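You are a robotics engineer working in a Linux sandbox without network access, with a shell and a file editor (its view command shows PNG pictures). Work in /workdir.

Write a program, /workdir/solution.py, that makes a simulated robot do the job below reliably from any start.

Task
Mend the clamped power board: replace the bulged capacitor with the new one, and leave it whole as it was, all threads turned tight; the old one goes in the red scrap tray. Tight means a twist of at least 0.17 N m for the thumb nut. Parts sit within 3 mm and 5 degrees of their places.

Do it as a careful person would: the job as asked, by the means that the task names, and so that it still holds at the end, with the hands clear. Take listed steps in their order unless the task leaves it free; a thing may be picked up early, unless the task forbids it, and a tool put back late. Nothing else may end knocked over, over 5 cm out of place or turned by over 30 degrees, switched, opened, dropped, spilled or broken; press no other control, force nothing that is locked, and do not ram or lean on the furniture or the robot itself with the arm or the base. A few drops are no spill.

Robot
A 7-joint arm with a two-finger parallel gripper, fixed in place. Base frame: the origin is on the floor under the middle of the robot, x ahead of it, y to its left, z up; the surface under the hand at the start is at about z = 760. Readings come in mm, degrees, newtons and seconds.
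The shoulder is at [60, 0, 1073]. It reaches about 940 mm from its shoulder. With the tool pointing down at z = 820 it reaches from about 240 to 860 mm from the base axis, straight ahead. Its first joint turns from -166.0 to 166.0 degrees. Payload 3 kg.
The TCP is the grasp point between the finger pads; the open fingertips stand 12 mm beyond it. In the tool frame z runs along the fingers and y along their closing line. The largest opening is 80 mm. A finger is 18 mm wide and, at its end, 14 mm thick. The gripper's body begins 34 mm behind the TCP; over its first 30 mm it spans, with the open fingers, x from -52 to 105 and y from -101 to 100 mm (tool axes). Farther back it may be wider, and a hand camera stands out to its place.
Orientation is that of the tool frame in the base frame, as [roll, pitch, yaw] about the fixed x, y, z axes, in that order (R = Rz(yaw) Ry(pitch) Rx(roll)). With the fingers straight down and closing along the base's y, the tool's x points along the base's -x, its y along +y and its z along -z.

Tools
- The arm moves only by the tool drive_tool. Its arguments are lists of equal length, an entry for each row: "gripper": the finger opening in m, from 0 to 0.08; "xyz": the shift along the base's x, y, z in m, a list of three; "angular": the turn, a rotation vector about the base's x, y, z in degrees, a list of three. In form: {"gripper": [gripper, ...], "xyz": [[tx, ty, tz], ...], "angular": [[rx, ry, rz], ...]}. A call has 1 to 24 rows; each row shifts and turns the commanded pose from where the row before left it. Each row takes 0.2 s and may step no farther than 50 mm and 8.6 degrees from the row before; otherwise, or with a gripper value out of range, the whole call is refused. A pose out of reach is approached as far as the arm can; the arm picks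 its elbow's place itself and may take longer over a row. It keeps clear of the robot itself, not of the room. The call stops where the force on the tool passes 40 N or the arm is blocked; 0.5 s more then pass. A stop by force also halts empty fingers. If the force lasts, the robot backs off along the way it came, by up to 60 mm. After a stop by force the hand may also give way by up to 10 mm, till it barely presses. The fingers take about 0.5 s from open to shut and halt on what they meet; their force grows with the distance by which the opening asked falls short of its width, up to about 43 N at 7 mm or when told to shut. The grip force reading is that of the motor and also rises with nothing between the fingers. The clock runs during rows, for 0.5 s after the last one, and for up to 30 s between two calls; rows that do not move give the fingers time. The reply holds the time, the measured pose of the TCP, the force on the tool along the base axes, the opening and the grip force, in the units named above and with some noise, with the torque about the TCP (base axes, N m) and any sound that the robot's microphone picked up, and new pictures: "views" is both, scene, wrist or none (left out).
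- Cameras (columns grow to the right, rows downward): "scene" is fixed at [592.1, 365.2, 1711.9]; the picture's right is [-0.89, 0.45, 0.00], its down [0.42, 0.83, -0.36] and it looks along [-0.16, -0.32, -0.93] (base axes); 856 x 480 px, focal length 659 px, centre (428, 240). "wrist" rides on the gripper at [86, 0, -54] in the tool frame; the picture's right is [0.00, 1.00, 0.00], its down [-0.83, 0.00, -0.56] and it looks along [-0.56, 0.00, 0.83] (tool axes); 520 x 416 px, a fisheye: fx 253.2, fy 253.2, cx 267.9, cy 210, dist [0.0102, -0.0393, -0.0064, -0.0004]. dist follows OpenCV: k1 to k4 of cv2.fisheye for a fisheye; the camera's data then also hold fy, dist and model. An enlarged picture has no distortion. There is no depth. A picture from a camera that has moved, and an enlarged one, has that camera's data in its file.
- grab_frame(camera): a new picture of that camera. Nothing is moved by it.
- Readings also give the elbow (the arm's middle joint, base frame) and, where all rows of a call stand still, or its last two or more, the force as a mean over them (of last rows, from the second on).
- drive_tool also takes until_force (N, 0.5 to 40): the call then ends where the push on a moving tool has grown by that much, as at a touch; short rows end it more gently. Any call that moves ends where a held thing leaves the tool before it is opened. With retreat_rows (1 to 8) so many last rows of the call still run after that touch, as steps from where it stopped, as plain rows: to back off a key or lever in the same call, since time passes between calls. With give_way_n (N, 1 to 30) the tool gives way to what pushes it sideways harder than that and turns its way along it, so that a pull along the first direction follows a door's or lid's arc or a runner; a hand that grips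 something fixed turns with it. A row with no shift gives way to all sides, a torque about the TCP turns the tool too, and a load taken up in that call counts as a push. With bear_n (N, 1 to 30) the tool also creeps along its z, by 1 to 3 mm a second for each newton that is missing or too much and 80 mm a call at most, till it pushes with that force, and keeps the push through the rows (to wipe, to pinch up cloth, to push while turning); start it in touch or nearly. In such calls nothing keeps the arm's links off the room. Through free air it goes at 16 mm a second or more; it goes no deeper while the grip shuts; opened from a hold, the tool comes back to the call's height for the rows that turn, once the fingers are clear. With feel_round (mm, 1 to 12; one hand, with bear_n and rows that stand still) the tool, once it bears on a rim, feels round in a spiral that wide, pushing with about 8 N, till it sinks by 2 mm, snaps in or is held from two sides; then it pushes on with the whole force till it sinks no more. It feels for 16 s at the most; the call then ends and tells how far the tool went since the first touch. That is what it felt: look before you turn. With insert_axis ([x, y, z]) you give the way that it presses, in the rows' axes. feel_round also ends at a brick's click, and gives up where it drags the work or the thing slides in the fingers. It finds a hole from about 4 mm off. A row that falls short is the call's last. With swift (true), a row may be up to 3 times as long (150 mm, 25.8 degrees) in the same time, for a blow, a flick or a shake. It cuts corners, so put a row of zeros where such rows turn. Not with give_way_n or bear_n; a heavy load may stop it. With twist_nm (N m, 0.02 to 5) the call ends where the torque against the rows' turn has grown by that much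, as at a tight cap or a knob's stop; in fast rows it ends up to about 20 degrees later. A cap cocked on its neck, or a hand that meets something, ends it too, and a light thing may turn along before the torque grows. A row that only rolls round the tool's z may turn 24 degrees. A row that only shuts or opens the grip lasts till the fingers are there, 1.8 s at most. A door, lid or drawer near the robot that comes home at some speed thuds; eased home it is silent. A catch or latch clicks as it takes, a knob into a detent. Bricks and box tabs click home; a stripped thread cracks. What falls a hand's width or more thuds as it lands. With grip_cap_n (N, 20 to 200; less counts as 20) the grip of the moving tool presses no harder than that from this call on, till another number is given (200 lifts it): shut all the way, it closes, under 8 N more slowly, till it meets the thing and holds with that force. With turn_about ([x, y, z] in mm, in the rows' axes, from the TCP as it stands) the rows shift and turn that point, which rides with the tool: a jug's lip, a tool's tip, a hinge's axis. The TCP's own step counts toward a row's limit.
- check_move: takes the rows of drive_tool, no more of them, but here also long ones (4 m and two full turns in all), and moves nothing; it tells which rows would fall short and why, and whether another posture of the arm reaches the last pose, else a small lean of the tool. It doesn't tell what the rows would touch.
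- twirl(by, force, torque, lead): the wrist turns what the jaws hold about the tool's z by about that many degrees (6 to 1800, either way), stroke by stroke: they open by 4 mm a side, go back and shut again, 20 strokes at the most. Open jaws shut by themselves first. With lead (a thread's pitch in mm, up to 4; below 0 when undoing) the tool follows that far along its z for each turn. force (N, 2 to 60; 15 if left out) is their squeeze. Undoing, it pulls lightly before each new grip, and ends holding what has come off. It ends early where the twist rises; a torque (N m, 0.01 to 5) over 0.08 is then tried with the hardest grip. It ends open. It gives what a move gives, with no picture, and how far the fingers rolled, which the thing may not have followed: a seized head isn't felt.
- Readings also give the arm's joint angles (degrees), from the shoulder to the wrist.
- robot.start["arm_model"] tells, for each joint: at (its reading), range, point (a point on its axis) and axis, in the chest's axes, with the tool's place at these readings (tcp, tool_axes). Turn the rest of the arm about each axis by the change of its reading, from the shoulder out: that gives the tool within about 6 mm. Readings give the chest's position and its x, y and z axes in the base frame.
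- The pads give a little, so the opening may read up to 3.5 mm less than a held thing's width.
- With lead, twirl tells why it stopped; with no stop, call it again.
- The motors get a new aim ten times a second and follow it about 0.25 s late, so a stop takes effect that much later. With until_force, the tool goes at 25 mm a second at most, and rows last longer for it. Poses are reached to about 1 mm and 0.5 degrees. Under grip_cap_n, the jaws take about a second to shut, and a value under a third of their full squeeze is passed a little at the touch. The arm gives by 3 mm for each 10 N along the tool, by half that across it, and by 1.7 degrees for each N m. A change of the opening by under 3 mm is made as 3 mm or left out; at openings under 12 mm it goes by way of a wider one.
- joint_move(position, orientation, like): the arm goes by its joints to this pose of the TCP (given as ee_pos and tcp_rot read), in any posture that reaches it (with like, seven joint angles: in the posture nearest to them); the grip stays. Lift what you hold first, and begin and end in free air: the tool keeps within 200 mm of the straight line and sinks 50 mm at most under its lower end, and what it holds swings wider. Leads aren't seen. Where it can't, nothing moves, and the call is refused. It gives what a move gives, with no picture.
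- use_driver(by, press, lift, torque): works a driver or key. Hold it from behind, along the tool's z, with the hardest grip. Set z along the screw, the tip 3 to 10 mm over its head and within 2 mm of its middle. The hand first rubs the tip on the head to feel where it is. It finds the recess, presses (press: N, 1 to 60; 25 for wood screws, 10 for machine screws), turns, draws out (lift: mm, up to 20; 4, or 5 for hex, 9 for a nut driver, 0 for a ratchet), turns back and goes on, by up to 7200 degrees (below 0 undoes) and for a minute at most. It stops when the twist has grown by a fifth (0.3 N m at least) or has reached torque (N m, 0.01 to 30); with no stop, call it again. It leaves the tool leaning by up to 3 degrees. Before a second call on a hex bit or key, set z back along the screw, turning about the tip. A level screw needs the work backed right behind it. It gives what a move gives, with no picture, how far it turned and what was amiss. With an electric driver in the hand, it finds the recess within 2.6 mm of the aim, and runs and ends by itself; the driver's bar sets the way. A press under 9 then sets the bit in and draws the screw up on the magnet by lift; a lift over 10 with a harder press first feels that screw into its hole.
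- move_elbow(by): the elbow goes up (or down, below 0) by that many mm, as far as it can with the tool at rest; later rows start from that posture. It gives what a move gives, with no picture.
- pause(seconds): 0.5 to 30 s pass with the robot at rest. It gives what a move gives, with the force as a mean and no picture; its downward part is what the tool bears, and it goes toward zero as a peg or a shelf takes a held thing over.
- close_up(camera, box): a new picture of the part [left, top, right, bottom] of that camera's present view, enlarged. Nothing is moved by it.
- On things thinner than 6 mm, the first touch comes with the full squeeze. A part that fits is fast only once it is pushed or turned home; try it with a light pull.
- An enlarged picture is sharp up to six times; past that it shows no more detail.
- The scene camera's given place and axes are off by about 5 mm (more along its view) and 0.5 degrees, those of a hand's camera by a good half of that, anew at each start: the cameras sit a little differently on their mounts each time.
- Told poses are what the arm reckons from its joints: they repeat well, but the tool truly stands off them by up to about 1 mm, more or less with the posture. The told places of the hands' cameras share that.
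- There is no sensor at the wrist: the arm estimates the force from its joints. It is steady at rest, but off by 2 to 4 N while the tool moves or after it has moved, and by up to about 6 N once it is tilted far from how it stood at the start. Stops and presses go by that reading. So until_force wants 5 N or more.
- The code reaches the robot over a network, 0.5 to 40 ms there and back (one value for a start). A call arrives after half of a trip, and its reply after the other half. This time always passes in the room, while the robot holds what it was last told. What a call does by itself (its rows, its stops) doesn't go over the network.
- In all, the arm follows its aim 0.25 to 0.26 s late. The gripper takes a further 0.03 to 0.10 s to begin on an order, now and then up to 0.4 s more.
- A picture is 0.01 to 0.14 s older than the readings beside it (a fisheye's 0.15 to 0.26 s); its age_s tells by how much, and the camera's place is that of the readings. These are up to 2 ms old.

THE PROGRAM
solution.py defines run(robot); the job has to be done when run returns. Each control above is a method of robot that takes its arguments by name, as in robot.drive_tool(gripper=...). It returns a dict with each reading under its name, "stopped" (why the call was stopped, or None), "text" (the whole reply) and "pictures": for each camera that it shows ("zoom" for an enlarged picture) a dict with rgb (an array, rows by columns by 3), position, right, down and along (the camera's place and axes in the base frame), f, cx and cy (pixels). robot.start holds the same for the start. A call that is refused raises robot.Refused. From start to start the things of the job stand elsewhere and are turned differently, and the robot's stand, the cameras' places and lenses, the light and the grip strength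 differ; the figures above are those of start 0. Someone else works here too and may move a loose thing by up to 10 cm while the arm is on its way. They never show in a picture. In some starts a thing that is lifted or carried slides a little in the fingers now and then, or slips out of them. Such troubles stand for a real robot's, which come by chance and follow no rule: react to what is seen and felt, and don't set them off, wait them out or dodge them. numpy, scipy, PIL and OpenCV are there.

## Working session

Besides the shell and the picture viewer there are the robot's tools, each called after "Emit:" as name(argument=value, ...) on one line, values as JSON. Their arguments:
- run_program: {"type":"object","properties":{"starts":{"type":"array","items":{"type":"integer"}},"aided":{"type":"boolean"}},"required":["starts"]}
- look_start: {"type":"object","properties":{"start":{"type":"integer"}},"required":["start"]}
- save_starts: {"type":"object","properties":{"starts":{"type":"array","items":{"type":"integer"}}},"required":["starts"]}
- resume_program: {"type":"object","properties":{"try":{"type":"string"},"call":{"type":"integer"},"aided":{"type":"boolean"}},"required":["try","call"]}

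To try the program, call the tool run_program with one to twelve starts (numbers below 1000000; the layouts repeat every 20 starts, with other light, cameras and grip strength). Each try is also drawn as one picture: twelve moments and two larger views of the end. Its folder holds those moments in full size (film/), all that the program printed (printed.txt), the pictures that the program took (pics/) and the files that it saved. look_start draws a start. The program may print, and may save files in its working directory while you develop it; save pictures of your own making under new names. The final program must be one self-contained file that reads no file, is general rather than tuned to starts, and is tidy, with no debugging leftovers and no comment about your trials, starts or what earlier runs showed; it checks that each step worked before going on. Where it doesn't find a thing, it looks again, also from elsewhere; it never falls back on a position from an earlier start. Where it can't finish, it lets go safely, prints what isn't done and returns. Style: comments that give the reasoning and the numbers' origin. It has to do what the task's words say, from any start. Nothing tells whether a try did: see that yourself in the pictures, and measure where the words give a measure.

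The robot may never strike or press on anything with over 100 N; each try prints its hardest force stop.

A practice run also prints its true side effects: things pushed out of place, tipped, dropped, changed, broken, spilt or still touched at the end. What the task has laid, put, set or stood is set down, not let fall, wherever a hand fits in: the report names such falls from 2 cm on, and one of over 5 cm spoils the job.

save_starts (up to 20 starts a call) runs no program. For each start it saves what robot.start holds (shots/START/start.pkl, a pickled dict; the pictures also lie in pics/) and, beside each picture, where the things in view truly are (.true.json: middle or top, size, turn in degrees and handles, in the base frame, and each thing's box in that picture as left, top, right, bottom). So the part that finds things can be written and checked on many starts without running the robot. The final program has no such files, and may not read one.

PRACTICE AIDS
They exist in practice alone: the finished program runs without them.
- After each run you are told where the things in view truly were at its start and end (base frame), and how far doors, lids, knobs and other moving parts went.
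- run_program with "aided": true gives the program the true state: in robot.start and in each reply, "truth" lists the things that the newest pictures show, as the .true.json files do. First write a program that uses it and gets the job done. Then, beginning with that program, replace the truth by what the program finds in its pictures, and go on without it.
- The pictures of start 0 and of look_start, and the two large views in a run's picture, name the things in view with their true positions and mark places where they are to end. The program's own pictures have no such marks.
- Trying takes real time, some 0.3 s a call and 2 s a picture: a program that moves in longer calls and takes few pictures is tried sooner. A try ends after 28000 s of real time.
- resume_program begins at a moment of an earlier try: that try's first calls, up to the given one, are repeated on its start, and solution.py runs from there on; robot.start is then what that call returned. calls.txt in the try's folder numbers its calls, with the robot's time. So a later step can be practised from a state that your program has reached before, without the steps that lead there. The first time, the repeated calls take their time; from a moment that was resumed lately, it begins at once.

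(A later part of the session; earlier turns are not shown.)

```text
go t 5.5 [409.7, -264.0, 880.0] [179.9, 0.0, -179.9] F [0.6, -0.7, 0.7] T [0.04, 0.17, 0.1] w 80.1 0.0 q7 -41.8 | 
go t 8.7 [409.7, -263.8, 880.3] [-180.0, -0.1, -90.1] F [0.9, 0.5, 0.5] T [-0.07, 0.13, 0.05] w 80.1 0.0 q7 -130.0 | 
go t 11.6 [409.8, -264.1, 880.0] [180.0, 0.0, -180.0] F [0.0, -0.7, 0.9] T [0.05, 0.06, 0.09] w 80.1 0.1 q7 -41.9 | 
go t 14.7 [409.8, -264.3, 879.8] [-179.9, 0.2, 90.0] F [-0.1, 0.0, 0.9] T [0.01, 0.08, 0.05] w 80.1 0.1 q7 47.0 | 
go t 16.5 [409.2, -75.7, 870.2] [-179.9, 0.2, 90.1] F [-0.2, 0.2, 0.6] T [0.02, -0.08, 0.08] w 80.1 0.1 q7 91.2 | 
go t 19.7 [409.5, -76.3, 920.7] [-180.0, 0.0, 179.9] F [0.1, -0.6, 2.0] T [-0.01, 0.02, -0.02] w 80.1 0.1 q7 14.5 | 
go t 22.9 [409.9, -75.9, 881.0] [179.7, -0.2, -89.8] F [-0.3, -1.6, 1.7] T [0.14, 0.05, 0.06] w 80.1 0.1 q7 -63.7 | 
go t 25.8 [409.7, -169.2, 901.5] [180.0, 0.3, 180.0] F [0.7, 0.5, 0.7] T [-0.03, 0.15, -0.03] w 80.1 0.1 q7 1.2 | 
go t 28.1 [427.2, -414.3, 901.3] [180.0, 0.2, -179.8] F [0.2, -1.3, 2.0] T [0.1, 0.03, 0.04] w 80.1 0.0 q7 -21.1 | 
    TRUTH new capacitor [428.0, -414.0, 785.0] -68.0 0 [765.0, 806.0]
    TRUTH capacitor holder [428.0, -414.0, 768.0] -68.0 0 [760.0, 776.0]
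go t 29.3 [428.1, -414.0, 851.9] [180.0, 0.2, -179.8] F [0.5, -0.6, 0.8] T [0.03, 0.04, 0.04] w 80.1 0.2 q7 -17.2 | 
go t 31.9 [427.8, -414.0, 852.0] [-179.9, 0.1, -109.8] F [-0.5, -0.5, 1.2] T [0.02, 0.01, 0.02] w 80.1 0.0 q7 -81.5 | 
go t 33.4 [427.9, -414.0, 852.0] [-179.9, 0.1, -109.8] F [-0.4, -0.7, 1.1] T [0.03, 0.01, 0.02] w 0.0 27.4 q7 -81.4 | 
    TRUTH new capacitor [428.0, -414.0, 785.0] -68.0 0 [765.0, 806.0]
    TRUTH capacitor holder [428.0, -414.0, 768.0] -68.0 0 [760.0, 776.0]

start 25: the program ran to its end; ended at 34 s after 30 calls; force stops 0; side effects: none; picture: runs/013_start25/film.png
truly, at the start (base frame, mm): hold-down bar middle [481.0, 240.0, 830.0], turned -45.0 degrees; new capacitor middle [631.0, 102.0, 785.0], turned -50.0 degrees; thumb nut middle [414.0, 307.0, 841.0], turned -45.0 degrees; thumb nut middle [547.0, 174.0, 841.0], turned -45.0 degrees; bulged capacitor middle [481.0, 240.0, 806.0], turned -45.0 degrees; scrap top [336.0, 414.0, 764.0], turned -45.0 degrees; capacitor holder middle [631.0, 102.0, 768.0], turned -50.0 degrees; red scrap tray middle [336.0, 414.0, 775.0], turned -45.0 degrees
truly, at the end (base frame, mm): hold-down bar middle [481.0, 240.0, 830.0], turned -45.0 degrees; new capacitor middle [631.0, 102.0, 785.0], turned -50.0 degrees; thumb nut middle [414.0, 307.0, 841.0], turned -45.0 degrees; thumb nut middle [547.0, 174.0, 841.0], turned -45.0 degrees; bulged capacitor middle [481.0, 240.0, 806.0], turned -45.0 degrees; scrap top [336.0, 414.0, 764.0], turned -45.0 degrees; capacitor holder middle [631.0, 102.0, 768.0], turned -50.0 degrees; small parts cabinet middle [576.0, 491.0, 884.0], turned 135.0 degrees; red scrap tray middle [336.0, 414.0, 775.0], turned -45.0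 degrees
go t 1.8 [459.8, 219.4, 1060.1] [179.9, 0.0, -134.8] F [0.0, 0.6, 0.7] T [-0.04, -0.34, -0.18] w 80.0 0.0 q7 -16.9 | 
go t 3.3 [481.1, 239.6, 929.7] [179.9, 0.0, -135.0] F [0.0, -0.4, 1.1] T [0.03, -0.17, 0.04] w 80.0 0.0 q7 -15.5 | 
go t 4.5 [481.6, 239.8, 880.5] [179.9, 0.1, -135.0] F [0.0, 0.3, 0.5] T [-0.2, -0.12, 0.05] w 80.0 0.0 q7 -15.1 | 
go t 5.8 [547.1, 172.8, 879.4] [179.8, 0.1, -134.9] F [-0.7, -0.3, 1.2] T [0.14, -0.03, -0.1] w 80.0 0.1 q7 -26.0 | 
go t 9.0 [548.3, 173.5, 879.8] [179.8, -0.1, -45.1] F [0.5, 0.9, -0.1] T [0.0, -0.15, 0.01] w 80.0 0.0 q7 -111.7 | 
go t 12.1 [547.9, 173.1, 880.0] [179.8, 0.1, -135.0] F [0.2, 0.0, 0.6] T [0.09, -0.02, -0.11] w 80.0 0.0 q7 -25.5 | 
go t 15.2 [547.6, 172.9, 880.4] [180.0, 0.0, 134.9] F [0.7, 0.7, 0.6] T [0.05, 0.08, -0.31] w 80.0 0.1 q7 60.9 | 
go t 16.9 [415.0, 306.3, 869.4] [180.0, 0.0, 134.9] F [0.6, -0.3, 0.9] T [0.27, -0.08, 0.02] w 80.0 0.2 q7 84.9 | 
go t 20.1 [414.7, 306.1, 920.1] [179.8, 0.0, -135.1] F [-0.5, 0.4, 0.8] T [-0.08, -0.28, -0.13] w 80.0 0.0 q7 -4.4 | 
go t 23.3 [414.8, 306.4, 880.8] [179.8, -0.2, -45.1] F [0.0, 0.2, 1.6] T [-0.06, -0.25, 0.13] w 80.0 0.0 q7 -93.0 | 
go t 26.2 [480.6, 239.7, 900.7] [-180.0, -0.2, -135.3] F [1.0, 1.1, 1.1] T [-0.12, 0.07, -0.02] w 80.0 0.1 q7 -15.3 | 
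go t 28.1 [631.5, 101.8, 901.2] [180.0, -0.2, -135.1] F [0.0, -0.5, 1.5] T [0.02, -0.03, 0.07] w 80.0 0.0 q7 -39.3 | 
    TRUTH new capacitor [631.0, 102.0, 785.0] -50.0 0 [765.0, 806.0]
    TRUTH capacitor holder [631.0, 102.0, 768.0] -50.0 0 [760.0, 776.0]
    TRUTH red scrap tray [336.0, 414.0, 775.0] -45.0 0 [760.0, 790.0]
go t 29.4 [631.2, 102.2, 851.1] [180.0, -0.2, -135.1] F [0.9, 0.3, 2.3] T [-0.11, 0.02, -0.12] w 80.0 0.0 q7 -40.6 | 
go t 31.9 [631.2, 102.6, 851.2] [-180.0, -0.2, -64.9] F [1.1, 0.9, 1.4] T [-0.04, 0.0, -0.07] w 80.0 0.1 q7 -104.9 | 
go t 33.5 [631.2, 102.6, 851.2] [-180.0, -0.2, -64.9] F [1.1, 0.8, 1.4] T [-0.05, -0.02, -0.07] w 0.0 30.3 q7 -104.8 | 
    TRUTH new capacitor [631.0, 102.0, 785.0] -50.0 0 [765.0, 806.0]
    TRUTH capacitor holder [631.0, 102.0, 768.0] -50.0 0 [760.0, 776.0]
    TRUTH red scrap tray [336.0, 414.0, 775.0] -45.0 0 [760.0, 790.0]

start 27: the program ran to its end; ended at 34 s after 30 calls; force stops 0; side effects: none; picture: runs/013_start27/film.png
truly, at the start (base frame, mm): hold-down bar middle [516.0, 276.0, 830.0], turned -45.0 degrees; new capacitor middle [686.0, 142.0, 785.0], turned -38.0 degrees; thumb nut middle [450.0, 342.0, 841.0], turned -45.0 degrees; thumb nut middle [583.0, 209.0, 841.0], turned -45.0 degrees; bulged capacitor middle [516.0, 276.0, 806.0], turned -45.0 degrees; scrap top [371.0, 449.0, 764.0], turned -45.0 degrees
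truly, at the end (base frame, mm): hold-down bar middle [516.0, 276.0, 830.0], turned -45.0 degrees; new capacitor middle [686.0, 142.0, 785.0], turned -38.0 degrees; thumb nut middle [450.0, 342.0, 841.0], turned -45.0 degrees; thumb nut middle [583.0, 209.0, 841.0], turned -45.0 degrees; bulged capacitor middle [516.0, 276.0, 806.0], turned -45.0 degrees; scrap top [371.0, 449.0, 764.0], turned -45.0 degrees; capacitor holder middle [686.0, 142.0, 768.0], turned -38.0 degrees; small parts cabinet middle [612.0, 527.0, 884.0], turned 135.0 degrees; red scrap tray middle [371.0, 449.0, 775.0], turned -45.0 degrees
go t 2.3 [494.6, 254.8, 1059.3] [179.8, -0.2, -135.1] F [0.1, -0.9, -1.4] T [0.08, 0.04, -0.03] w 79.9 0.1 q7 -16.2 | 
go t 3.8 [515.6, 275.3, 929.8] [179.9, -0.2, -135.1] F [-0.4, -0.8, -2.0] T [0.08, -0.01, -0.05] w 79.9 0.1 q7 -11.2 | 
go t 5.0 [515.8, 275.7, 879.5] [179.9, -0.2, -135.1] F [0.4, -0.4, -0.9] T [0.03, 0.04, -0.03] w 79.9 0.0 q7 -9.1 | 
go t 6.3 [582.8, 208.1, 879.4] [179.8, -0.2, -135.1] F [0.0, 0.0, -1.7] T [0.01, -0.04, -0.06] w 79.9 0.2 q7 -18.9 | 
go t 9.5 [582.3, 208.5, 879.4] [179.8, 0.2, -45.1] F [1.1, -0.4, -2.1] T [0.09, 0.11, -0.08] w 79.9 0.1 q7 -103.0 | 
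go t 12.5 [582.6, 208.9, 879.2] [179.9, 0.0, -135.3] F [-0.2, 1.0, -0.3] T [-0.05, -0.01, -0.02] w 79.9 0.0 q7 -18.6 | 
go t 15.6 [582.4, 209.5, 879.7] [-180.0, 0.1, 134.8] F [-0.2, 0.9, 0.7] T [-0.1, 0.0, -0.06] w 79.9 0.0 q7 66.4 | 
go t 17.4 [449.4, 342.2, 869.5] [180.0, 0.2, 134.9] F [0.1, -0.5, -1.2] T [0.1, -0.08, -0.05] w 79.9 0.0 q7 87.9 | 
go t 20.5 [449.5, 341.8, 920.2] [180.0, -0.1, -134.9] F [-1.6, 1.3, -1.5] T [-0.1, -0.22, -0.08] w 79.9 0.1 q7 -1.6 | 
go t 23.7 [449.3, 341.6, 880.5] [179.8, 0.0, -45.0] F [-0.3, 0.5, -1.0] T [-0.09, -0.14, 0.0] w 79.9 0.0 q7 -86.7 | 
go t 26.6 [515.6, 276.5, 901.2] [179.9, -0.1, -135.2] F [-1.5, 0.5, -0.6] T [-0.05, -0.12, -0.1] w 79.9 0.0 q7 -11.1 | 
go t 28.6 [685.0, 141.5, 900.5] [179.8, -0.1, -135.0] F [-0.8, -0.2, -2.3] T [0.02, -0.14, -0.06] w 79.9 0.0 q7 -30.5 | 
    TRUTH new capacitor [686.0, 142.0, 785.0] -38.0 0 [765.0, 806.0]
    TRUTH capacitor holder [686.0, 142.0, 768.0] -38.0 0 [760.0, 776.0]
go t 29.8 [685.5, 141.9, 850.8] [179.9, -0.1, -135.0] F [0.2, 0.8, -0.7] T [-0.02, -0.04, -0.01] w 79.9 0.2 q7 -30.1 | 
go t 32.4 [685.5, 141.5, 850.7] [180.0, -0.2, -65.0] F [-0.4, 0.2, -0.4] T [-0.06, -0.09, -0.04] w 79.9 0.0 q7 -93.8 | 
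go t 33.9 [685.2, 142.2, 850.6] [180.0, -0.2, -65.1] F [-0.7, 1.0, -0.2] T [-0.13, -0.13, -0.06] w 0.0 33.1 q7 -93.7 | 
    TRUTH new capacitor [686.0, 142.0, 785.0] -38.0 0 [765.0, 806.0]
    TRUTH capacitor holder [686.0, 142.0, 768.0] -38.0 0 [760.0, 776.0]
    TRUTH red scrap tray [371.0, 449.0, 775.0] -45.0 0 [760.0, 790.0]

start 29: the program ran to its end; ended at 36 s after 30 calls; force stops 0; side effects: none; picture: runs/013_start29/film.png
truly, at the start (base frame, mm): hold-down bar middle [552.0, 170.0, 830.0], turned -45.0 degrees; new capacitor middle [757.0, 26.0, 785.0], turned -67.0 degrees; thumb nut middle [485.0, 236.0, 841.0], turned -45.0 degrees; thumb nut middle [618.0, 103.0, 841.0], turned -45.0 degrees; bulged capacitor middle [552.0, 170.0, 806.0], turned -45.0 degrees; scrap top [407.0, 343.0, 764.0], turned -45.0 degrees; small drawer marked SALVAGE middle [573.0, 505.0, 967.0], slid to 0.0 (shut 0.0, open 110.0); small drawer marked FEET middle [652.0, 426.0, 967.0], slid to 0.0 (shut 0.0, open 110.0); red scrap tray middle [407.0, 343.0, 775.0], turned -45.0 degrees; small parts cabinet middle [647.0, 421.0, 884.0], turned 135.0 degrees; small drawer marked RESISTORS middle [731.0, 347.0, 967.0], slid to 0.0 (shut 0.0, open 110.0)
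truly, at the end (base frame, mm): hold-down bar middle [552.0, 170.0, 830.0], turned -45.0 degrees; new capacitor middle [757.0, 26.0, 785.0], turned -67.0 degrees; thumb nut middle [485.0, 236.0, 841.0], turned -45.0 degrees; thumb nut middle [618.0, 103.0, 841.0], turned -45.0 degrees; bulged capacitor middle [552.0, 170.0, 806.0], turned -45.0 degrees; scrap top [407.0, 343.0, 764.0], turned -45.0 degrees; capacitor holder middle [757.0, 26.0, 768.0], turned -67.0 degrees; small drawer marked RESISTORS middle [731.0, 347.0, 967.0], slid to 0.0 (shut 0.0, open 110.0); small parts cabinet middle [647.0, 421.0, 884.0], turned 135.0 degrees; small drawer marked FEET middle [652.0, 426.0, 967.0], slid to 0.0 (shut 0.0, open 110.0)
truly, parts that move: small drawer marked SALVAGE slides from 0 (shut) to 110 (open) mm: 0 at the start, 0 to 0 on the way, 0 at the end; small drawer marked FEET slides from 0 (shut) to 110 (open) mm: 0 at the start, 0 to 0 on the way, 0 at the end; small drawer marked RESISTORS slides from 0 (shut) to 110 (open) mm: 0 at the start, 0 to 0 on the way, 0 at the end
go t 3.4 [530.0, 149.6, 1060.1] [-179.9, -0.1, -135.2] F [-1.0, -1.9, 0.9] T [0.34, 0.01, 0.02] w 80.0 0.1 q7 -23.7 | 
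go t 4.9 [551.0, 170.5, 929.9] [180.0, -0.1, -135.2] F [0.7, 0.4, 2.3] T [-0.15, 0.04, 0.19] w 80.0 0.0 q7 -28.9 | 
go t 6.8 [551.4, 169.7, 879.4] [-179.9, -0.1, -135.2] F [1.4, 0.9, 2.8] T [-0.1, 0.23, 0.16] w 80.0 0.1 q7 -33.5 | 
go t 8.1 [617.8, 102.9, 879.8] [180.0, -0.1, -135.2] F [0.3, -1.2, 0.8] T [0.22, 0.17, 0.02] w 80.0 0.0 q7 -44.3 | 
go t 11.3 [617.7, 103.4, 879.7] [179.9, -0.1, -44.9] F [1.7, -1.7, 0.6] T [0.19, 0.28, -0.03] w 80.0 0.0 q7 -128.4 | 
go t 14.3 [617.8, 103.6, 879.6] [-179.9, 0.0, -135.1] F [-0.2, -1.5, 2.9] T [0.01, -0.1, 0.2] w 80.0 0.0 q7 -44.1 | 
go t 17.4 [617.8, 103.5, 879.4] [179.8, 0.0, 134.9] F [2.2, -1.8, 0.4] T [0.08, 0.18, 0.08] w 80.0 0.1 q7 37.8 | 
go t 19.1 [485.0, 236.2, 870.0] [179.8, 0.1, 135.0] F [0.7, -0.3, 1.0] T [0.13, -0.01, 0.26] w 80.0 0.1 q7 61.7 | 
go t 22.3 [484.4, 236.3, 920.4] [179.9, 0.3, -135.0] F [0.8, -2.2, 0.4] T [0.34, 0.12, -0.03] w 80.0 0.0 q7 -18.6 | 
go t 25.4 [484.4, 236.5, 880.8] [179.8, -0.1, -44.9] F [-0.9, -1.1, 2.0] T [0.22, 0.07, 0.2] w 80.0 0.1 q7 -111.5 | 
go t 28.4 [551.3, 169.8, 900.9] [179.8, 0.0, -135.1] F [0.8, 0.3, 2.5] T [0.05, 0.22, 0.15] w 80.0 0.0 q7 -36.6 | 
go t 30.5 [756.0, 26.1, 900.7] [179.7, 0.0, -134.8] F [-0.6, -1.5, 1.4] T [0.17, 0.01, 0.12] w 80.0 0.1 q7 -58.7 | 
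    TRUTH new capacitor [757.0, 26.0, 785.0] -67.0 0 [765.0, 806.0]
    TRUTH capacitor holder [757.0, 26.0, 768.0] -67.0 0 [760.0, 776.0]
go t 31.7 [756.2, 25.7, 850.7] [179.8, 0.1, -134.8] F [0.5, 0.7, 3.1] T [0.16, 0.07, 0.16] w 80.0 0.1 q7 -59.7 | 
go t 34.3 [755.9, 26.4, 850.9] [179.8, -0.1, -64.9] F [0.5, -1.0, 1.3] T [0.19, 0.23, 0.19] w 80.0 0.0 q7 -123.6 | 
go t 36.2 [755.9, 26.4, 850.9] [179.7, -0.1, -65.0] F [0.3, -1.0, 1.3] T [0.19, 0.21, 0.2] w 0.0 31.2 q7 -123.6 | 
    TRUTH new capacitor [757.0, 26.0, 785.0] -67.0 0 [765.0, 806.0]
    TRUTH capacitor holder [757.0, 26.0, 768.0] -67.0 0 [760.0, 776.0]

start 30: the program ran to its end; ended at 35 s after 30 calls; force stops 0; side effects: none; picture: runs/013_start30/film.png
truly, at the start (base frame, mm): hold-down bar middle [552.0, 240.0, 830.0], turned -45.0 degrees; new capacitor middle [773.0, 139.0, 785.0], turned -37.0 degrees; thumb nut middle [485.0, 307.0, 841.0], turned -45.0 degrees; thumb nut middle [618.0, 174.0, 841.0], turned -45.0 degrees; bulged capacitor middle [552.0, 240.0, 806.0], turned -45.0 degrees; scrap top [407.0, 414.0, 764.0], turned -45.0 degrees; red scrap tray middle [407.0, 414.0, 775.0], turned -45.0 degrees; small parts cabinet middle [647.0, 491.0, 884.0], turned 135.0 degrees
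truly, at the end (base frame, mm): hold-down bar middle [552.0, 240.0, 830.0], turned -45.0 degrees; new capacitor middle [773.0, 139.0, 785.0], turned -37.0 degrees; thumb nut middle [485.0, 307.0, 841.0], turned -45.0 degrees; thumb nut middle [618.0, 174.0, 841.0], turned -45.0 degrees; bulged capacitor middle [552.0, 240.0, 806.0], turned -45.0 degrees; scrap top [407.0, 414.0, 764.0], turned -45.0 degrees; capacitor holder middle [773.0, 139.0, 768.0], turned -37.0 degrees; small parts cabinet middle [647.0, 491.0, 884.0], turned 135.0 degrees; steel screw dish middle [962.0, 523.0, 772.0], turned 135.0 degrees
go t 2.0 [531.1, 218.3, 1059.9] [179.8, 0.1, -134.9] F [0.0, 0.3, 2.0] T [0.19, 0.0, -0.06] w 80.1 0.0 q7 -19.3 | 
go t 3.6 [552.1, 239.7, 929.6] [179.8, 0.0, -135.0] F [-0.3, 1.1, 1.6] T [0.03, -0.02, -0.01] w 80.1 0.1 q7 -22.5 | 
go t 4.8 [552.0, 240.0, 880.4] [179.8, 0.1, -135.0] F [-0.7, 1.3, 2.7] T [-0.01, -0.06, -0.08] w 80.1 0.0 q7 -25.3 | 
go t 6.2 [618.3, 172.9, 880.1] [179.8, 0.0, -135.0] F [0.4, 1.0, 1.9] T [0.05, 0.09, 0.03] w 80.1 0.2 q7 -35.4 | 
go t 9.4 [618.5, 173.8, 880.1] [179.9, -0.1, -45.1] F [-0.7, 1.5, 1.9] T [-0.1, -0.07, 0.02] w 80.1 0.0 q7 -118.8 | 
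go t 12.4 [618.6, 173.6, 880.2] [179.9, 0.1, -135.1] F [-0.2, 0.6, 0.8] T [-0.03, 0.03, -0.05] w 80.1 0.1 q7 -35.2 | 
go t 15.6 [618.5, 173.7, 880.3] [179.8, -0.1, 134.9] F [1.2, 0.6, 1.8] T [-0.01, 0.17, -0.08] w 80.1 0.1 q7 47.8 | 
go t 17.4 [485.5, 306.7, 869.6] [179.8, 0.0, 135.0] F [0.0, 0.9, 2.5] T [-0.04, -0.07, -0.06] w 80.1 0.1 q7 69.4 | 
go t 20.6 [485.4, 306.4, 920.4] [-179.9, -0.1, -134.9] F [1.8, 0.2, 2.0] T [0.03, 0.26, 0.0] w 80.1 0.1 q7 -13.1 | 
go t 23.8 [485.7, 306.5, 880.7] [180.0, -0.1, -44.8] F [0.3, 0.1, 1.8] T [0.09, 0.03, 0.03] w 80.1 0.1 q7 -102.8 | 
go t 26.8 [551.6, 240.3, 901.2] [-180.0, -0.1, -135.3] F [1.3, 1.3, 1.3] T [-0.12, 0.27, -0.03] w 80.1 0.1 q7 -26.4 | 
go t 29.0 [772.4, 139.5, 900.7] [-180.0, -0.2, -135.0] F [1.2, 0.7, 3.0] T [0.1, 0.14, 0.03] w 80.1 0.0 q7 -43.8 | 
    TRUTH new capacitor [773.0, 139.0, 785.0] -37.0 0 [765.0, 806.0]
    TRUTH capacitor holder [773.0, 139.0, 768.0] -37.0 0 [760.0, 776.0]
go t 30.3 [772.5, 139.2, 851.0] [-180.0, -0.1, -135.0] F [1.8, 1.2, 1.3] T [-0.05, 0.16, -0.14] w 80.1 0.1 q7 -44.3 | 
go t 32.9 [773.0, 139.2, 850.9] [-180.0, -0.2, -65.2] F [1.3, 1.4, 1.0] T [-0.08, 0.15, 0.01] w 80.1 0.0 q7 -108.9 | 
go t 34.5 [772.9, 139.5, 850.8] [-180.0, -0.2, -65.0] F [1.4, 1.4, 0.8] T [0.0, 0.27, 0.05] w 0.0 31.0 q7 -109.0 | 
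    TRUTH new capacitor [773.0, 139.0, 785.0] -37.0 0 [765.0, 806.0]
    TRUTH capacitor holder [773.0, 139.0, 768.0] -37.0 0 [760.0, 776.0]

start 33: the program ran to its end; ended at 34 s after 30 calls; force stops 0; side effects: none; picture: runs/013_start33/film.png
truly, at the start (base frame, mm): hold-down bar middle [516.0, 64.0, 830.0], turned -45.0 degrees; new capacitor middle [716.0, -56.0, 785.0], turned -66.0 degrees; thumb nut middle [450.0, 130.0, 841.0], turned -45.0 degrees; thumb nut middle [583.0, -3.0, 841.0], turned -45.0 degrees; bulged capacitor middle [516.0, 64.0, 806.0], turned -45.0 degrees; scrap top [371.0, 237.0, 764.0], turned -45.0 degrees; small drawer marked FEET middle [617.0, 320.0, 967.0], slid to 0.0 (shut 0.0, open 110.0); red scrap tray middle [371.0, 237.0, 775.0], turned -45.0 degrees; small drawer marked SALVAGE middle [538.0, 399.0, 967.0], slid to 0.0 (shut 0.0, open 110.0); small drawer marked RESISTORS middle [696.0, 241.0, 967.0], slid to 0.0 (shut 0.0, open 110.0); small parts cabinet middle [612.0, 315.0, 884.0], turned 135.0 degrees
truly, at the end (base frame, mm): hold-down bar middle [516.0, 64.0, 830.0], turned -45.0 degrees; new capacitor middle [716.0, -56.0, 785.0], turned -66.0 degrees; thumb nut middle [583.0, -3.0, 841.0], turned -45.0 degrees; bulged capacitor middle [516.0, 64.0, 806.0], turned -45.0 degrees; scrap top [371.0, 237.0, 764.0], turned -45.0 degrees; capacitor holder middle [716.0, -56.0, 768.0], turned -66.0 degrees; small drawer marked RESISTORS middle [696.0, 241.0, 967.0], slid to 0.0 (shut 0.0, open 110.0); small parts cabinet middle [612.0, 315.0, 884.0], turned 135.0 degrees; small drawer marked FEET middle [617.0, 320.0, 967.0], slid to 0.0 (shut 0.0, open 110.0)
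truly, parts that move: small drawer marked FEET slides from 0 (shut) to 110 (open) mm: 0 at the start, 0 to 0 on the way, 0 at the end; small drawer marked SALVAGE slides from 0 (shut) to 110 (open) mm: 0 at the start, 0 to 0 on the way, 0 at the end; small drawer marked RESISTORS slides from 0 (shut) to 110 (open) mm: 0 at the start, 0 to 0 on the way, 0 at the end
go t 1.8 [494.7, 43.1, 1059.3] [179.9, -0.1, -134.8] F [-0.5, 0.1, 0.6] T [0.03, -0.12, 0.05] w 80.0 0.2 q7 -33.3 | 
go t 3.4 [515.7, 64.3, 929.6] [180.0, -0.1, -135.2] F [-0.6, 0.0, 1.6] T [0.01, -0.17, 0.1] w 80.0 0.0 q7 -35.9 | 
go t 4.6 [515.5, 64.1, 879.5] [180.0, -0.1, -135.2] F [0.5, 0.5, 1.5] T [0.07, 0.05, -0.01] w 80.0 0.1 q7 -39.4 | 
go t 6.0 [582.4, -2.9, 879.9] [180.0, -0.1, -135.2] F [-0.6, -0.3, 0.7] T [0.11, 0.09, 0.02] w 80.0 0.0 q7 -51.4 | 
go t 9.2 [582.3, -2.5, 879.9] [-180.0, -0.2, -45.1] F [-0.2, -0.1, 0.2] T [0.06, 0.07, -0.2] w 80.0 0.0 q7 -137.7 | 
go t 12.2 [582.6, -2.4, 879.9] [180.0, 0.0, -135.2] F [0.0, -0.1, 0.1] T [-0.06, 0.17, 0.05] w 80.0 0.0 q7 -52.1 | 
go t 15.4 [582.3, -2.4, 879.7] [-180.0, 0.2, 135.1] F [0.0, -0.8, -0.5] T [0.28, -0.12, -0.04] w 80.0 0.0 q7 32.6 | 
go t 17.2 [448.8, 130.5, 869.7] [-180.0, 0.0, 135.0] F [0.2, 0.4, -0.7] T [-0.04, -0.02, -0.2] w 80.0 0.2 q7 63.3 | 
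go t 20.4 [449.8, 130.7, 920.2] [179.8, 0.1, -135.1] F [0.4, -0.2, -0.3] T [-0.04, -0.02, -0.29] w 80.0 0.0 q7 -18.6 | 
go t 23.6 [449.0, 130.5, 880.5] [180.0, 0.1, -45.0] F [-0.6, -0.6, 1.3] T [0.01, -0.03, -0.03] w 80.0 0.0 q7 -114.0 | 
go t 26.6 [515.8, 64.6, 901.2] [179.9, 0.0, -135.2] F [0.0, -0.7, 0.6] T [0.19, 0.09, 0.05] w 80.0 0.0 q7 -41.0 | 
go t 28.6 [714.7, -55.6, 900.7] [179.9, 0.0, -134.9] F [-0.2, -0.4, 0.4] T [-0.01, 0.14, 0.05] w 80.0 0.0 q7 -68.5 | 
    TRUTH new capacitor [716.0, -56.0, 785.0] -66.0 0 [765.0, 806.0]
    TRUTH capacitor holder [716.0, -56.0, 768.0] -66.0 0 [760.0, 776.0]
go t 29.9 [715.1, -55.0, 850.9] [-180.0, 0.1, -134.9] F [-0.4, 0.5, 0.6] T [0.15, -0.07, 0.22] w 80.0 0.1 q7 -70.7 | 
go t 32.5 [715.4, -55.7, 850.8] [-179.9, 0.0, -64.8] F [-0.7, 0.0, 1.0] T [-0.13, 0.02, 0.03] w 80.0 0.0 q7 -134.5 | 
go t 34.1 [715.4, -55.6, 850.9] [-179.8, 0.0, -64.8] F [-0.4, 0.0, 0.8] T [-0.15, 0.05, 0.04] w 0.0 21.4 q7 -134.4 | 
    TRUTH new capacitor [716.0, -56.0, 785.0] -66.0 0 [765.0, 806.0]
    TRUTH capacitor holder [716.0, -56.0, 768.0] -66.0 0 [760.0, 776.0]

start 34: the program ran to its end; ended at 34 s after 30 calls; force stops 0; side effects: none; picture: runs/013_start34/film.png
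truly, at the start (base frame, mm): hold-down bar middle [410.0, -170.0, 830.0], turned -90.0 degrees; new capacitor middle [432.0, -356.0, 785.0], turned -103.0 degrees; thumb nut middle [410.0, -76.0, 841.0], turned -90.0 degrees; thumb nut middle [410.0, -264.0, 841.0], turned -90.0 degrees; bulged capacitor middle [410.0, -170.0, 806.0], turned -90.0 degrees; scrap top [430.0, 55.0, 764.0], turned -90.0 degrees; capacitor holder middle [432.0, -356.0, 768.0], turned -103.0 degrees
truly, at the end (base frame, mm): hold-down bar middle [410.0, -170.0, 830.0], turned -90.0 degrees; new capacitor middle [432.0, -356.0, 785.0], turned -103.0 degrees; thumb nut middle [410.0, -76.0, 841.0], turned -90.0 degrees; thumb nut middle [410.0, -264.0, 841.0], turned -90.0 degrees; bulged capacitor middle [410.0, -170.0, 806.0], turned -90.0 degrees; scrap top [430.0, 55.0, 764.0], turned -90.0 degrees; capacitor holder middle [432.0, -356.0, 768.0], turned -103.0 degrees; small parts cabinet middle [655.0, -60.0, 884.0], turned 90.0 degrees; red scrap tray middle [430.0, 55.0, 775.0], turned -90.0 degrees
go t 1.6 [380.4, -169.7, 1060.2] [-179.8, -0.2, 179.9] F [1.3, -0.5, 0.5] T [-0.11, -0.11, -0.07] w 79.9 0.0 q7 -35.7 | 
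go t 3.1 [409.7, -169.9, 930.5] [-180.0, 0.0, 180.0] F [0.1, 1.3, 2.1] T [-0.3, -0.15, -0.06] w 79.9 0.1 q7 -31.4 | 
go t 4.3 [410.0, -169.9, 880.2] [-180.0, 0.0, 180.0] F [1.8, 1.7, 2.2] T [-0.38, 0.04, -0.01] w 79.9 0.0 q7 -28.5 | 
go t 5.7 [409.8, -264.5, 880.0] [-180.0, 0.0, 180.0] F [1.6, 0.8, 2.8] T [-0.19, 0.16, -0.27] w 79.9 0.0 q7 -36.3 | 
go t 8.9 [410.1, -264.4, 880.0] [-180.0, 0.0, -89.9] F [1.5, 0.3, 1.8] T [-0.36, -0.09, 0.08] w 79.9 0.1 q7 -126.3 | 
go t 11.9 [409.9, -264.4, 880.2] [-180.0, 0.1, 179.6] F [1.2, 0.7, 1.1] T [-0.28, -0.12, -0.11] w 79.9 0.0 q7 -36.1 | 
go t 15.1 [409.7, -264.6, 880.4] [179.7, 0.2, 90.1] F [0.5, 0.6, 0.8] T [-0.27, -0.2, -0.13] w 79.9 0.1 q7 53.0 | 
go t 16.9 [409.5, -76.4, 869.7] [179.8, -0.1, 89.9] F [-0.6, 1.7, 1.6] T [-0.5, -0.3, -0.1] w 79.9 0.1 q7 73.6 | 
go t 20.0 [409.9, -76.0, 920.1] [-180.0, 0.2, 179.8] F [-0.3, 0.0, 0.6] T [-0.24, -0.32, -0.07] w 79.9 0.0 q7 -14.0 | 
go t 23.2 [410.4, -75.8, 880.6] [179.8, -0.1, -89.8] F [-0.5, 1.1, 1.8] T [-0.22, -0.14, -0.03] w 79.9 0.0 q7 -99.7 | 
go t 26.3 [410.4, -170.1, 901.1] [179.8, 0.2, -180.0] F [-0.6, 0.7, 0.2] T [-0.39, -0.19, -0.07] w 79.9 0.1 q7 -24.8 | 
go t 28.0 [431.4, -356.1, 901.3] [179.8, 0.2, -179.8] F [0.3, 1.3, 0.9] T [-0.18, -0.16, -0.09] w 79.9 0.1 q7 -47.8 | 
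    TRUTH new capacitor [432.0, -356.0, 785.0] -103.0 0 [765.0, 806.0]
    TRUTH capacitor holder [432.0, -356.0, 768.0] -103.0 0 [760.0, 776.0]
    TRUTH red scrap tray [430.0, 55.0, 775.0] -90.0 0 [760.0, 790.0]
go t 29.3 [432.3, -355.6, 851.2] [179.8, 0.2, -179.8] F [0.5, 0.3, 1.1] T [-0.36, -0.23, -0.11] w 79.9 0.1 q7 -50.4 | 
go t 31.9 [432.0, -355.3, 850.9] [179.8, -0.1, -110.0] F [0.4, 1.3, 1.9] T [-0.14, -0.26, 0.05] w 79.9 0.0 q7 -114.8 | 
go t 33.5 [432.0, -355.2, 850.9] [179.8, -0.1, -110.0] F [0.4, 1.2, 1.8] T [-0.14, -0.26, 0.05] w 0.0 28.0 q7 -114.7 | 
    TRUTH new capacitor [432.0, -356.0, 785.0] -103.0 0 [765.0, 806.0]
    TRUTH capacitor holder [432.0, -356.0, 768.0] -103.0 0 [760.0, 776.0]
    TRUTH red scrap tray [430.0, 55.0, 775.0] -90.0 0 [760.0, 790.0]

start 37: the program ran to its end; ended at 35 s after 30 calls; force stops 0; side effects: none; picture: runs/013_start37/film.png
truly, at the start (base frame, mm): hold-down bar middle [220.0, 560.0, 830.0], turned 0.0 degrees; new capacitor middle [414.0, 483.0, 785.0], turned 5.0 degrees; thumb nut middle [126.0, 560.0, 841.0], turned 0.0 degrees; thumb nut middle [314.0, 560.0, 841.0], turned 0.0 degrees; bulged capacitor middle [220.0, 560.0, 806.0], turned 0.0 degrees; scrap top [-5.0, 580.0, 764.0], turned 0.0 degrees; capacitor holder middle [414.0, 483.0, 768.0], turned 5.0 degrees
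truly, at the end (base frame, mm): hold-down bar middle [220.0, 560.0, 830.0], turned 0.0 degrees; new capacitor middle [414.0, 483.0, 785.0], turned 5.0 degrees; thumb nut middle [126.0, 560.0, 841.0], turned 0.0 degrees; thumb nut middle [314.0, 560.0, 841.0], turned 0.0 degrees; bulged capacitor middle [220.0, 560.0, 806.0], turned 0.0 degrees; scrap top [-5.0, 580.0, 764.0], turned 0.0 degrees; capacitor holder middle [414.0, 483.0, 768.0], turned 5.0 degrees; small parts cabinet middle [110.0, 805.0, 884.0], turned 180.0 degrees; red scrap tray middle [-5.0, 580.0, 775.0], turned 0.0 degrees
go t 3.0 [219.8, 531.0, 1059.7] [-179.8, -0.2, -89.8] F [1.4, -0.6, 0.4] T [0.15, 0.26, 0.04] w 80.1 0.0 q7 -16.5 | 
go t 4.5 [220.6, 559.9, 929.5] [179.9, 0.1, -89.9] F [1.5, -0.2, -0.3] T [0.17, 0.25, 0.11] w 80.1 0.1 q7 -14.0 | 
go t 5.7 [220.7, 560.5, 879.6] [-180.0, 0.1, -89.9] F [1.3, 0.7, -0.8] T [0.03, 0.17, -0.03] w 80.1 0.1 q7 -13.0 | 
go t 7.1 [314.7, 560.4, 880.0] [179.9, 0.1, -89.9] F [1.6, -0.5, -1.0] T [0.01, 0.46, 0.03] w 80.1 0.0 q7 -21.9 | 
go t 10.3 [313.6, 560.7, 879.6] [-179.8, 0.0, 0.3] F [0.1, -0.6, 0.2] T [-0.06, 0.06, 0.14] w 80.1 0.0 q7 -105.0 | 
go t 13.3 [314.5, 559.9, 880.2] [-180.0, 0.3, -90.1] F [1.4, -1.2, -0.3] T [0.09, 0.22, 0.15] w 80.1 0.1 q7 -22.0 | 
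go t 16.4 [314.4, 560.7, 880.2] [179.9, -0.2, -180.0] F [1.5, 0.0, -0.1] T [-0.08, 0.31, 0.1] w 80.1 0.1 q7 61.0 | 
go t 18.2 [126.0, 559.9, 870.0] [179.9, -0.1, -179.9] F [1.1, -1.4, -1.1] T [0.12, 0.33, 0.13] w 80.1 0.0 q7 80.9 | 
go t 21.4 [126.2, 560.3, 920.0] [179.9, 0.0, -89.9] F [2.2, -1.6, -0.9] T [0.23, 0.44, 0.12] w 80.1 0.2 q7 -5.1 | 
go t 24.6 [126.4, 560.8, 880.9] [-179.9, 0.1, 0.0] F [1.8, 0.0, -0.3] T [0.06, 0.43, 0.09] w 80.1 0.1 q7 -89.9 | 
go t 27.5 [219.8, 560.3, 901.5] [179.7, 0.1, -89.9] F [1.6, -0.6, -0.8] T [0.05, 0.41, 0.19] w 80.1 0.1 q7 -15.8 | 
go t 29.4 [413.7, 483.4, 900.9] [179.8, 0.0, -90.1] F [2.5, -1.4, 0.0] T [0.1, 0.42, 0.11] w 80.1 0.0 q7 -37.1 | 
    TRUTH new capacitor [414.0, 483.0, 785.0] 5.0 0 [765.0, 806.0]
    TRUTH capacitor holder [414.0, 483.0, 768.0] 5.0 0 [760.0, 776.0]
    TRUTH red scrap tray [-5.0, 580.0, 775.0] 0.0 0 [760.0, 790.0]
go t 30.7 [414.0, 483.5, 851.5] [179.9, 0.0, -90.1] F [0.0, 0.1, 1.1] T [0.07, 0.14, 0.31] w 80.1 0.0 q7 -37.0 | 
go t 33.3 [413.9, 483.5, 851.3] [179.9, 0.0, -19.8] F [2.0, -0.9, -0.3] T [0.11, 0.27, 0.19] w 80.1 0.0 q7 -100.8 | 
go t 34.9 [413.8, 483.5, 851.3] [179.9, 0.0, -19.9] F [2.0, -0.9, -0.3] T [0.11, 0.26, 0.19] w 0.0 34.5 q7 -100.7 | 
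    TRUTH new capacitor [414.0, 483.0, 785.0] 5.0 0 [765.0, 806.0]
    TRUTH capacitor holder [414.0, 483.0, 768.0] 5.0 0 [760.0, 776.0]
    TRUTH red scrap tray [-5.0, 580.0, 775.0] 0.0 0 [760.0, 790.0]

start 38: the program ran to its end; ended at 34 s after 30 calls; force stops 0; side effects: none; picture: runs/013_start38/film.png
truly, at the start (base frame, mm): hold-down bar middle [410.0, 240.0, 830.0], turned -45.0 degrees; new capacitor middle [485.0, 66.0, 785.0], turned -59.0 degrees; thumb nut middle [344.0, 307.0, 841.0], turned -45.0 degrees; thumb nut middle [477.0, 174.0, 841.0], turned -45.0 degrees; bulged capacitor middle [410.0, 240.0, 806.0], turned -45.0 degrees; scrap top [265.0, 414.0, 764.0], turned -45.0 degrees; red scrap tray middle [265.0, 414.0, 775.0], turned -45.0 degrees; small parts cabinet middle [506.0, 491.0, 884.0], turned 135.0 degrees
truly, at the end (base frame, mm): hold-down bar middle [410.0, 240.0, 830.0], turned -45.0 degrees; new capacitor middle [485.0, 66.0, 785.0], turned -59.0 degrees; thumb nut middle [344.0, 307.0, 841.0], turned -45.0 degrees; thumb nut middle [477.0, 174.0, 841.0], turned -45.0 degrees; bulged capacitor middle [410.0, 240.0, 806.0], turned -45.0 degrees; scrap top [265.0, 414.0, 764.0], turned -45.0 degrees; capacitor holder middle [485.0, 66.0, 768.0], turned -59.0 degrees; red scrap tray middle [265.0, 414.0, 775.0], turned -45.0 degrees; small parts cabinet middle [506.0, 491.0, 884.0], turned 135.0 degrees
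go t 2.2 [389.0, 218.1, 1059.9] [180.0, 0.1, -134.7] F [0.7, 1.5, -0.7] T [-0.05, -0.02, -0.09] w 80.0 0.1 q7 -1.1 | 
go t 3.7 [409.4, 239.6, 930.1] [-179.9, 0.1, -134.9] F [-0.3, 0.6, 0.8] T [0.05, 0.04, -0.01] w 80.0 0.1 q7 -5.9 | 
go t 4.9 [409.8, 239.0, 879.9] [-179.9, 0.1, -134.9] F [0.6, 0.0, 0.4] T [0.0, 0.01, -0.11] w 80.0 0.0 q7 -10.8 | 
go t 6.3 [476.7, 172.8, 879.6] [-179.9, 0.1, -134.9] F [0.4, 0.9, -0.5] T [-0.07, 0.15, -0.05] w 80.0 0.1 q7 -26.2 | 
go t 9.5 [476.3, 172.8, 880.1] [180.0, 0.0, -45.0] F [1.5, 0.7, -0.6] T [0.08, 0.03, 0.05] w 80.0 0.0 q7 -114.9 | 
go t 12.5 [476.3, 173.6, 880.2] [-179.9, 0.1, -135.0] F [0.8, 0.0, -0.3] T [-0.08, -0.13, 0.1] w 80.0 0.0 q7 -26.2 | 
go t 15.7 [476.7, 173.0, 879.6] [179.8, 0.1, 134.9] F [-0.1, 0.3, -0.6] T [0.09, -0.02, -0.03] w 80.0 0.0 q7 62.1 | 
go t 17.5 [343.3, 306.2, 869.9] [179.8, 0.1, 135.0] F [1.1, -0.2, -0.6] T [0.11, 0.09, -0.04] w 80.0 0.0 q7 91.5 | 
go t 20.7 [343.6, 306.1, 920.5] [180.0, 0.2, -135.0] F [0.9, 0.2, -0.7] T [0.08, 0.07, -0.12] w 80.0 0.1 q7 8.4 | 
go t 23.9 [343.7, 306.0, 880.9] [179.8, 0.0, -45.1] F [0.1, 0.5, 0.1] T [0.01, -0.01, 0.0] w 80.0 0.1 q7 -86.9 | 
go t 26.9 [410.0, 240.7, 901.6] [-179.9, 0.2, -135.3] F [1.6, 1.0, 0.0] T [-0.15, 0.05, -0.08] w 80.0 0.1 q7 -5.9 | 
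go t 28.6 [484.2, 66.0, 900.8] [-179.9, 0.2, -135.1] F [-0.3, 1.6, -0.6] T [-0.19, 0.05, -0.13] w 80.0 0.1 q7 -31.4 | 
    TRUTH new capacitor [485.0, 66.0, 785.0] -59.0 0 [765.0, 806.0]
    TRUTH capacitor holder [485.0, 66.0, 768.0] -59.0 0 [760.0, 776.0]
    TRUTH red scrap tray [265.0, 414.0, 775.0] -45.0 0 [760.0, 790.0]
go t 29.9 [484.8, 66.1, 851.3] [-180.0, 0.1, -135.0] F [0.1, 0.9, -0.5] T [-0.09, -0.08, 0.05] w 80.0 0.0 q7 -51.4 | 
go t 32.5 [484.4, 66.4, 851.4] [179.9, -0.2, -65.1] F [0.4, 1.4, -0.8] T [-0.06, 0.08, -0.1] w 80.0 0.0 q7 -114.7 | 
go t 34.1 [484.3, 66.4, 851.4] [179.9, -0.2, -65.2] F [0.5, 1.4, -0.7] T [-0.07, 0.09, -0.1] w 0.0 31.2 q7 -114.7 | 
    TRUTH new capacitor [485.0, 66.0, 785.0] -59.0 0 [765.0, 806.0]
    TRUTH capacitor holder [485.0, 66.0, 768.0] -59.0 0 [760.0, 776.0]
    TRUTH red scrap tray [265.0, 414.0, 775.0] -45.0 0 [760.0, 790.0]
```

Emit:
save_starts(starts=[40,41,42,43,44,45,46,47,48,49,50,51,52,53,54,55,56,57,58,59])

```text
shots/40: start.pkl, pics/000_scene.true.json, pics/000_wrist.true.json
shots/41: start.pkl, pics/000_scene.true.json, pics/000_wrist.true.json
shots/42: start.pkl, pics/000_scene.true.json, pics/000_wrist.true.json
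shots/43: start.pkl, pics/000_scene.true.json, pics/000_wrist.true.json
shots/44: start.pkl, pics/000_scene.true.json, pics/000_wrist.true.json
shots/45: start.pkl, pics/000_scene.true.json, pics/000_wrist.true.json
shots/46: start.pkl, pics/000_scene.true.json, pics/000_wrist.true.json
shots/47: start.pkl, pics/000_scene.true.json, pics/000_wrist.true.json
shots/48: start.pkl, pics/000_scene.true.json, pics/000_wrist.true.json
shots/49: start.pkl, pics/000_scene.true.json, pics/000_wrist.true.json
shots/50: start.pkl, pics/000_scene.true.json, pics/000_wrist.true.json
shots/51: start.pkl, pics/000_scene.true.json, pics/000_wrist.true.json
shots/52: start.pkl, pics/000_scene.true.json, pics/000_wrist.true.json
shots/53: start.pkl, pics/000_scene.true.json, pics/000_wrist.true.json
shots/54: start.pkl, pics/000_scene.true.json, pics/000_wrist.true.json
shots/55: start.pkl, pics/000_scene.true.json, pics/000_wrist.true.json
shots/56: start.pkl, pics/000_scene.true.json, pics/000_wrist.true.json
shots/57: start.pkl, pics/000_scene.true.json, pics/000_wrist.true.json
shots/58: start.pkl, pics/000_scene.true.json, pics/000_wrist.true.json
shots/59: start.pkl, pics/000_scene.true.json, pics/000_wrist.true.json
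```

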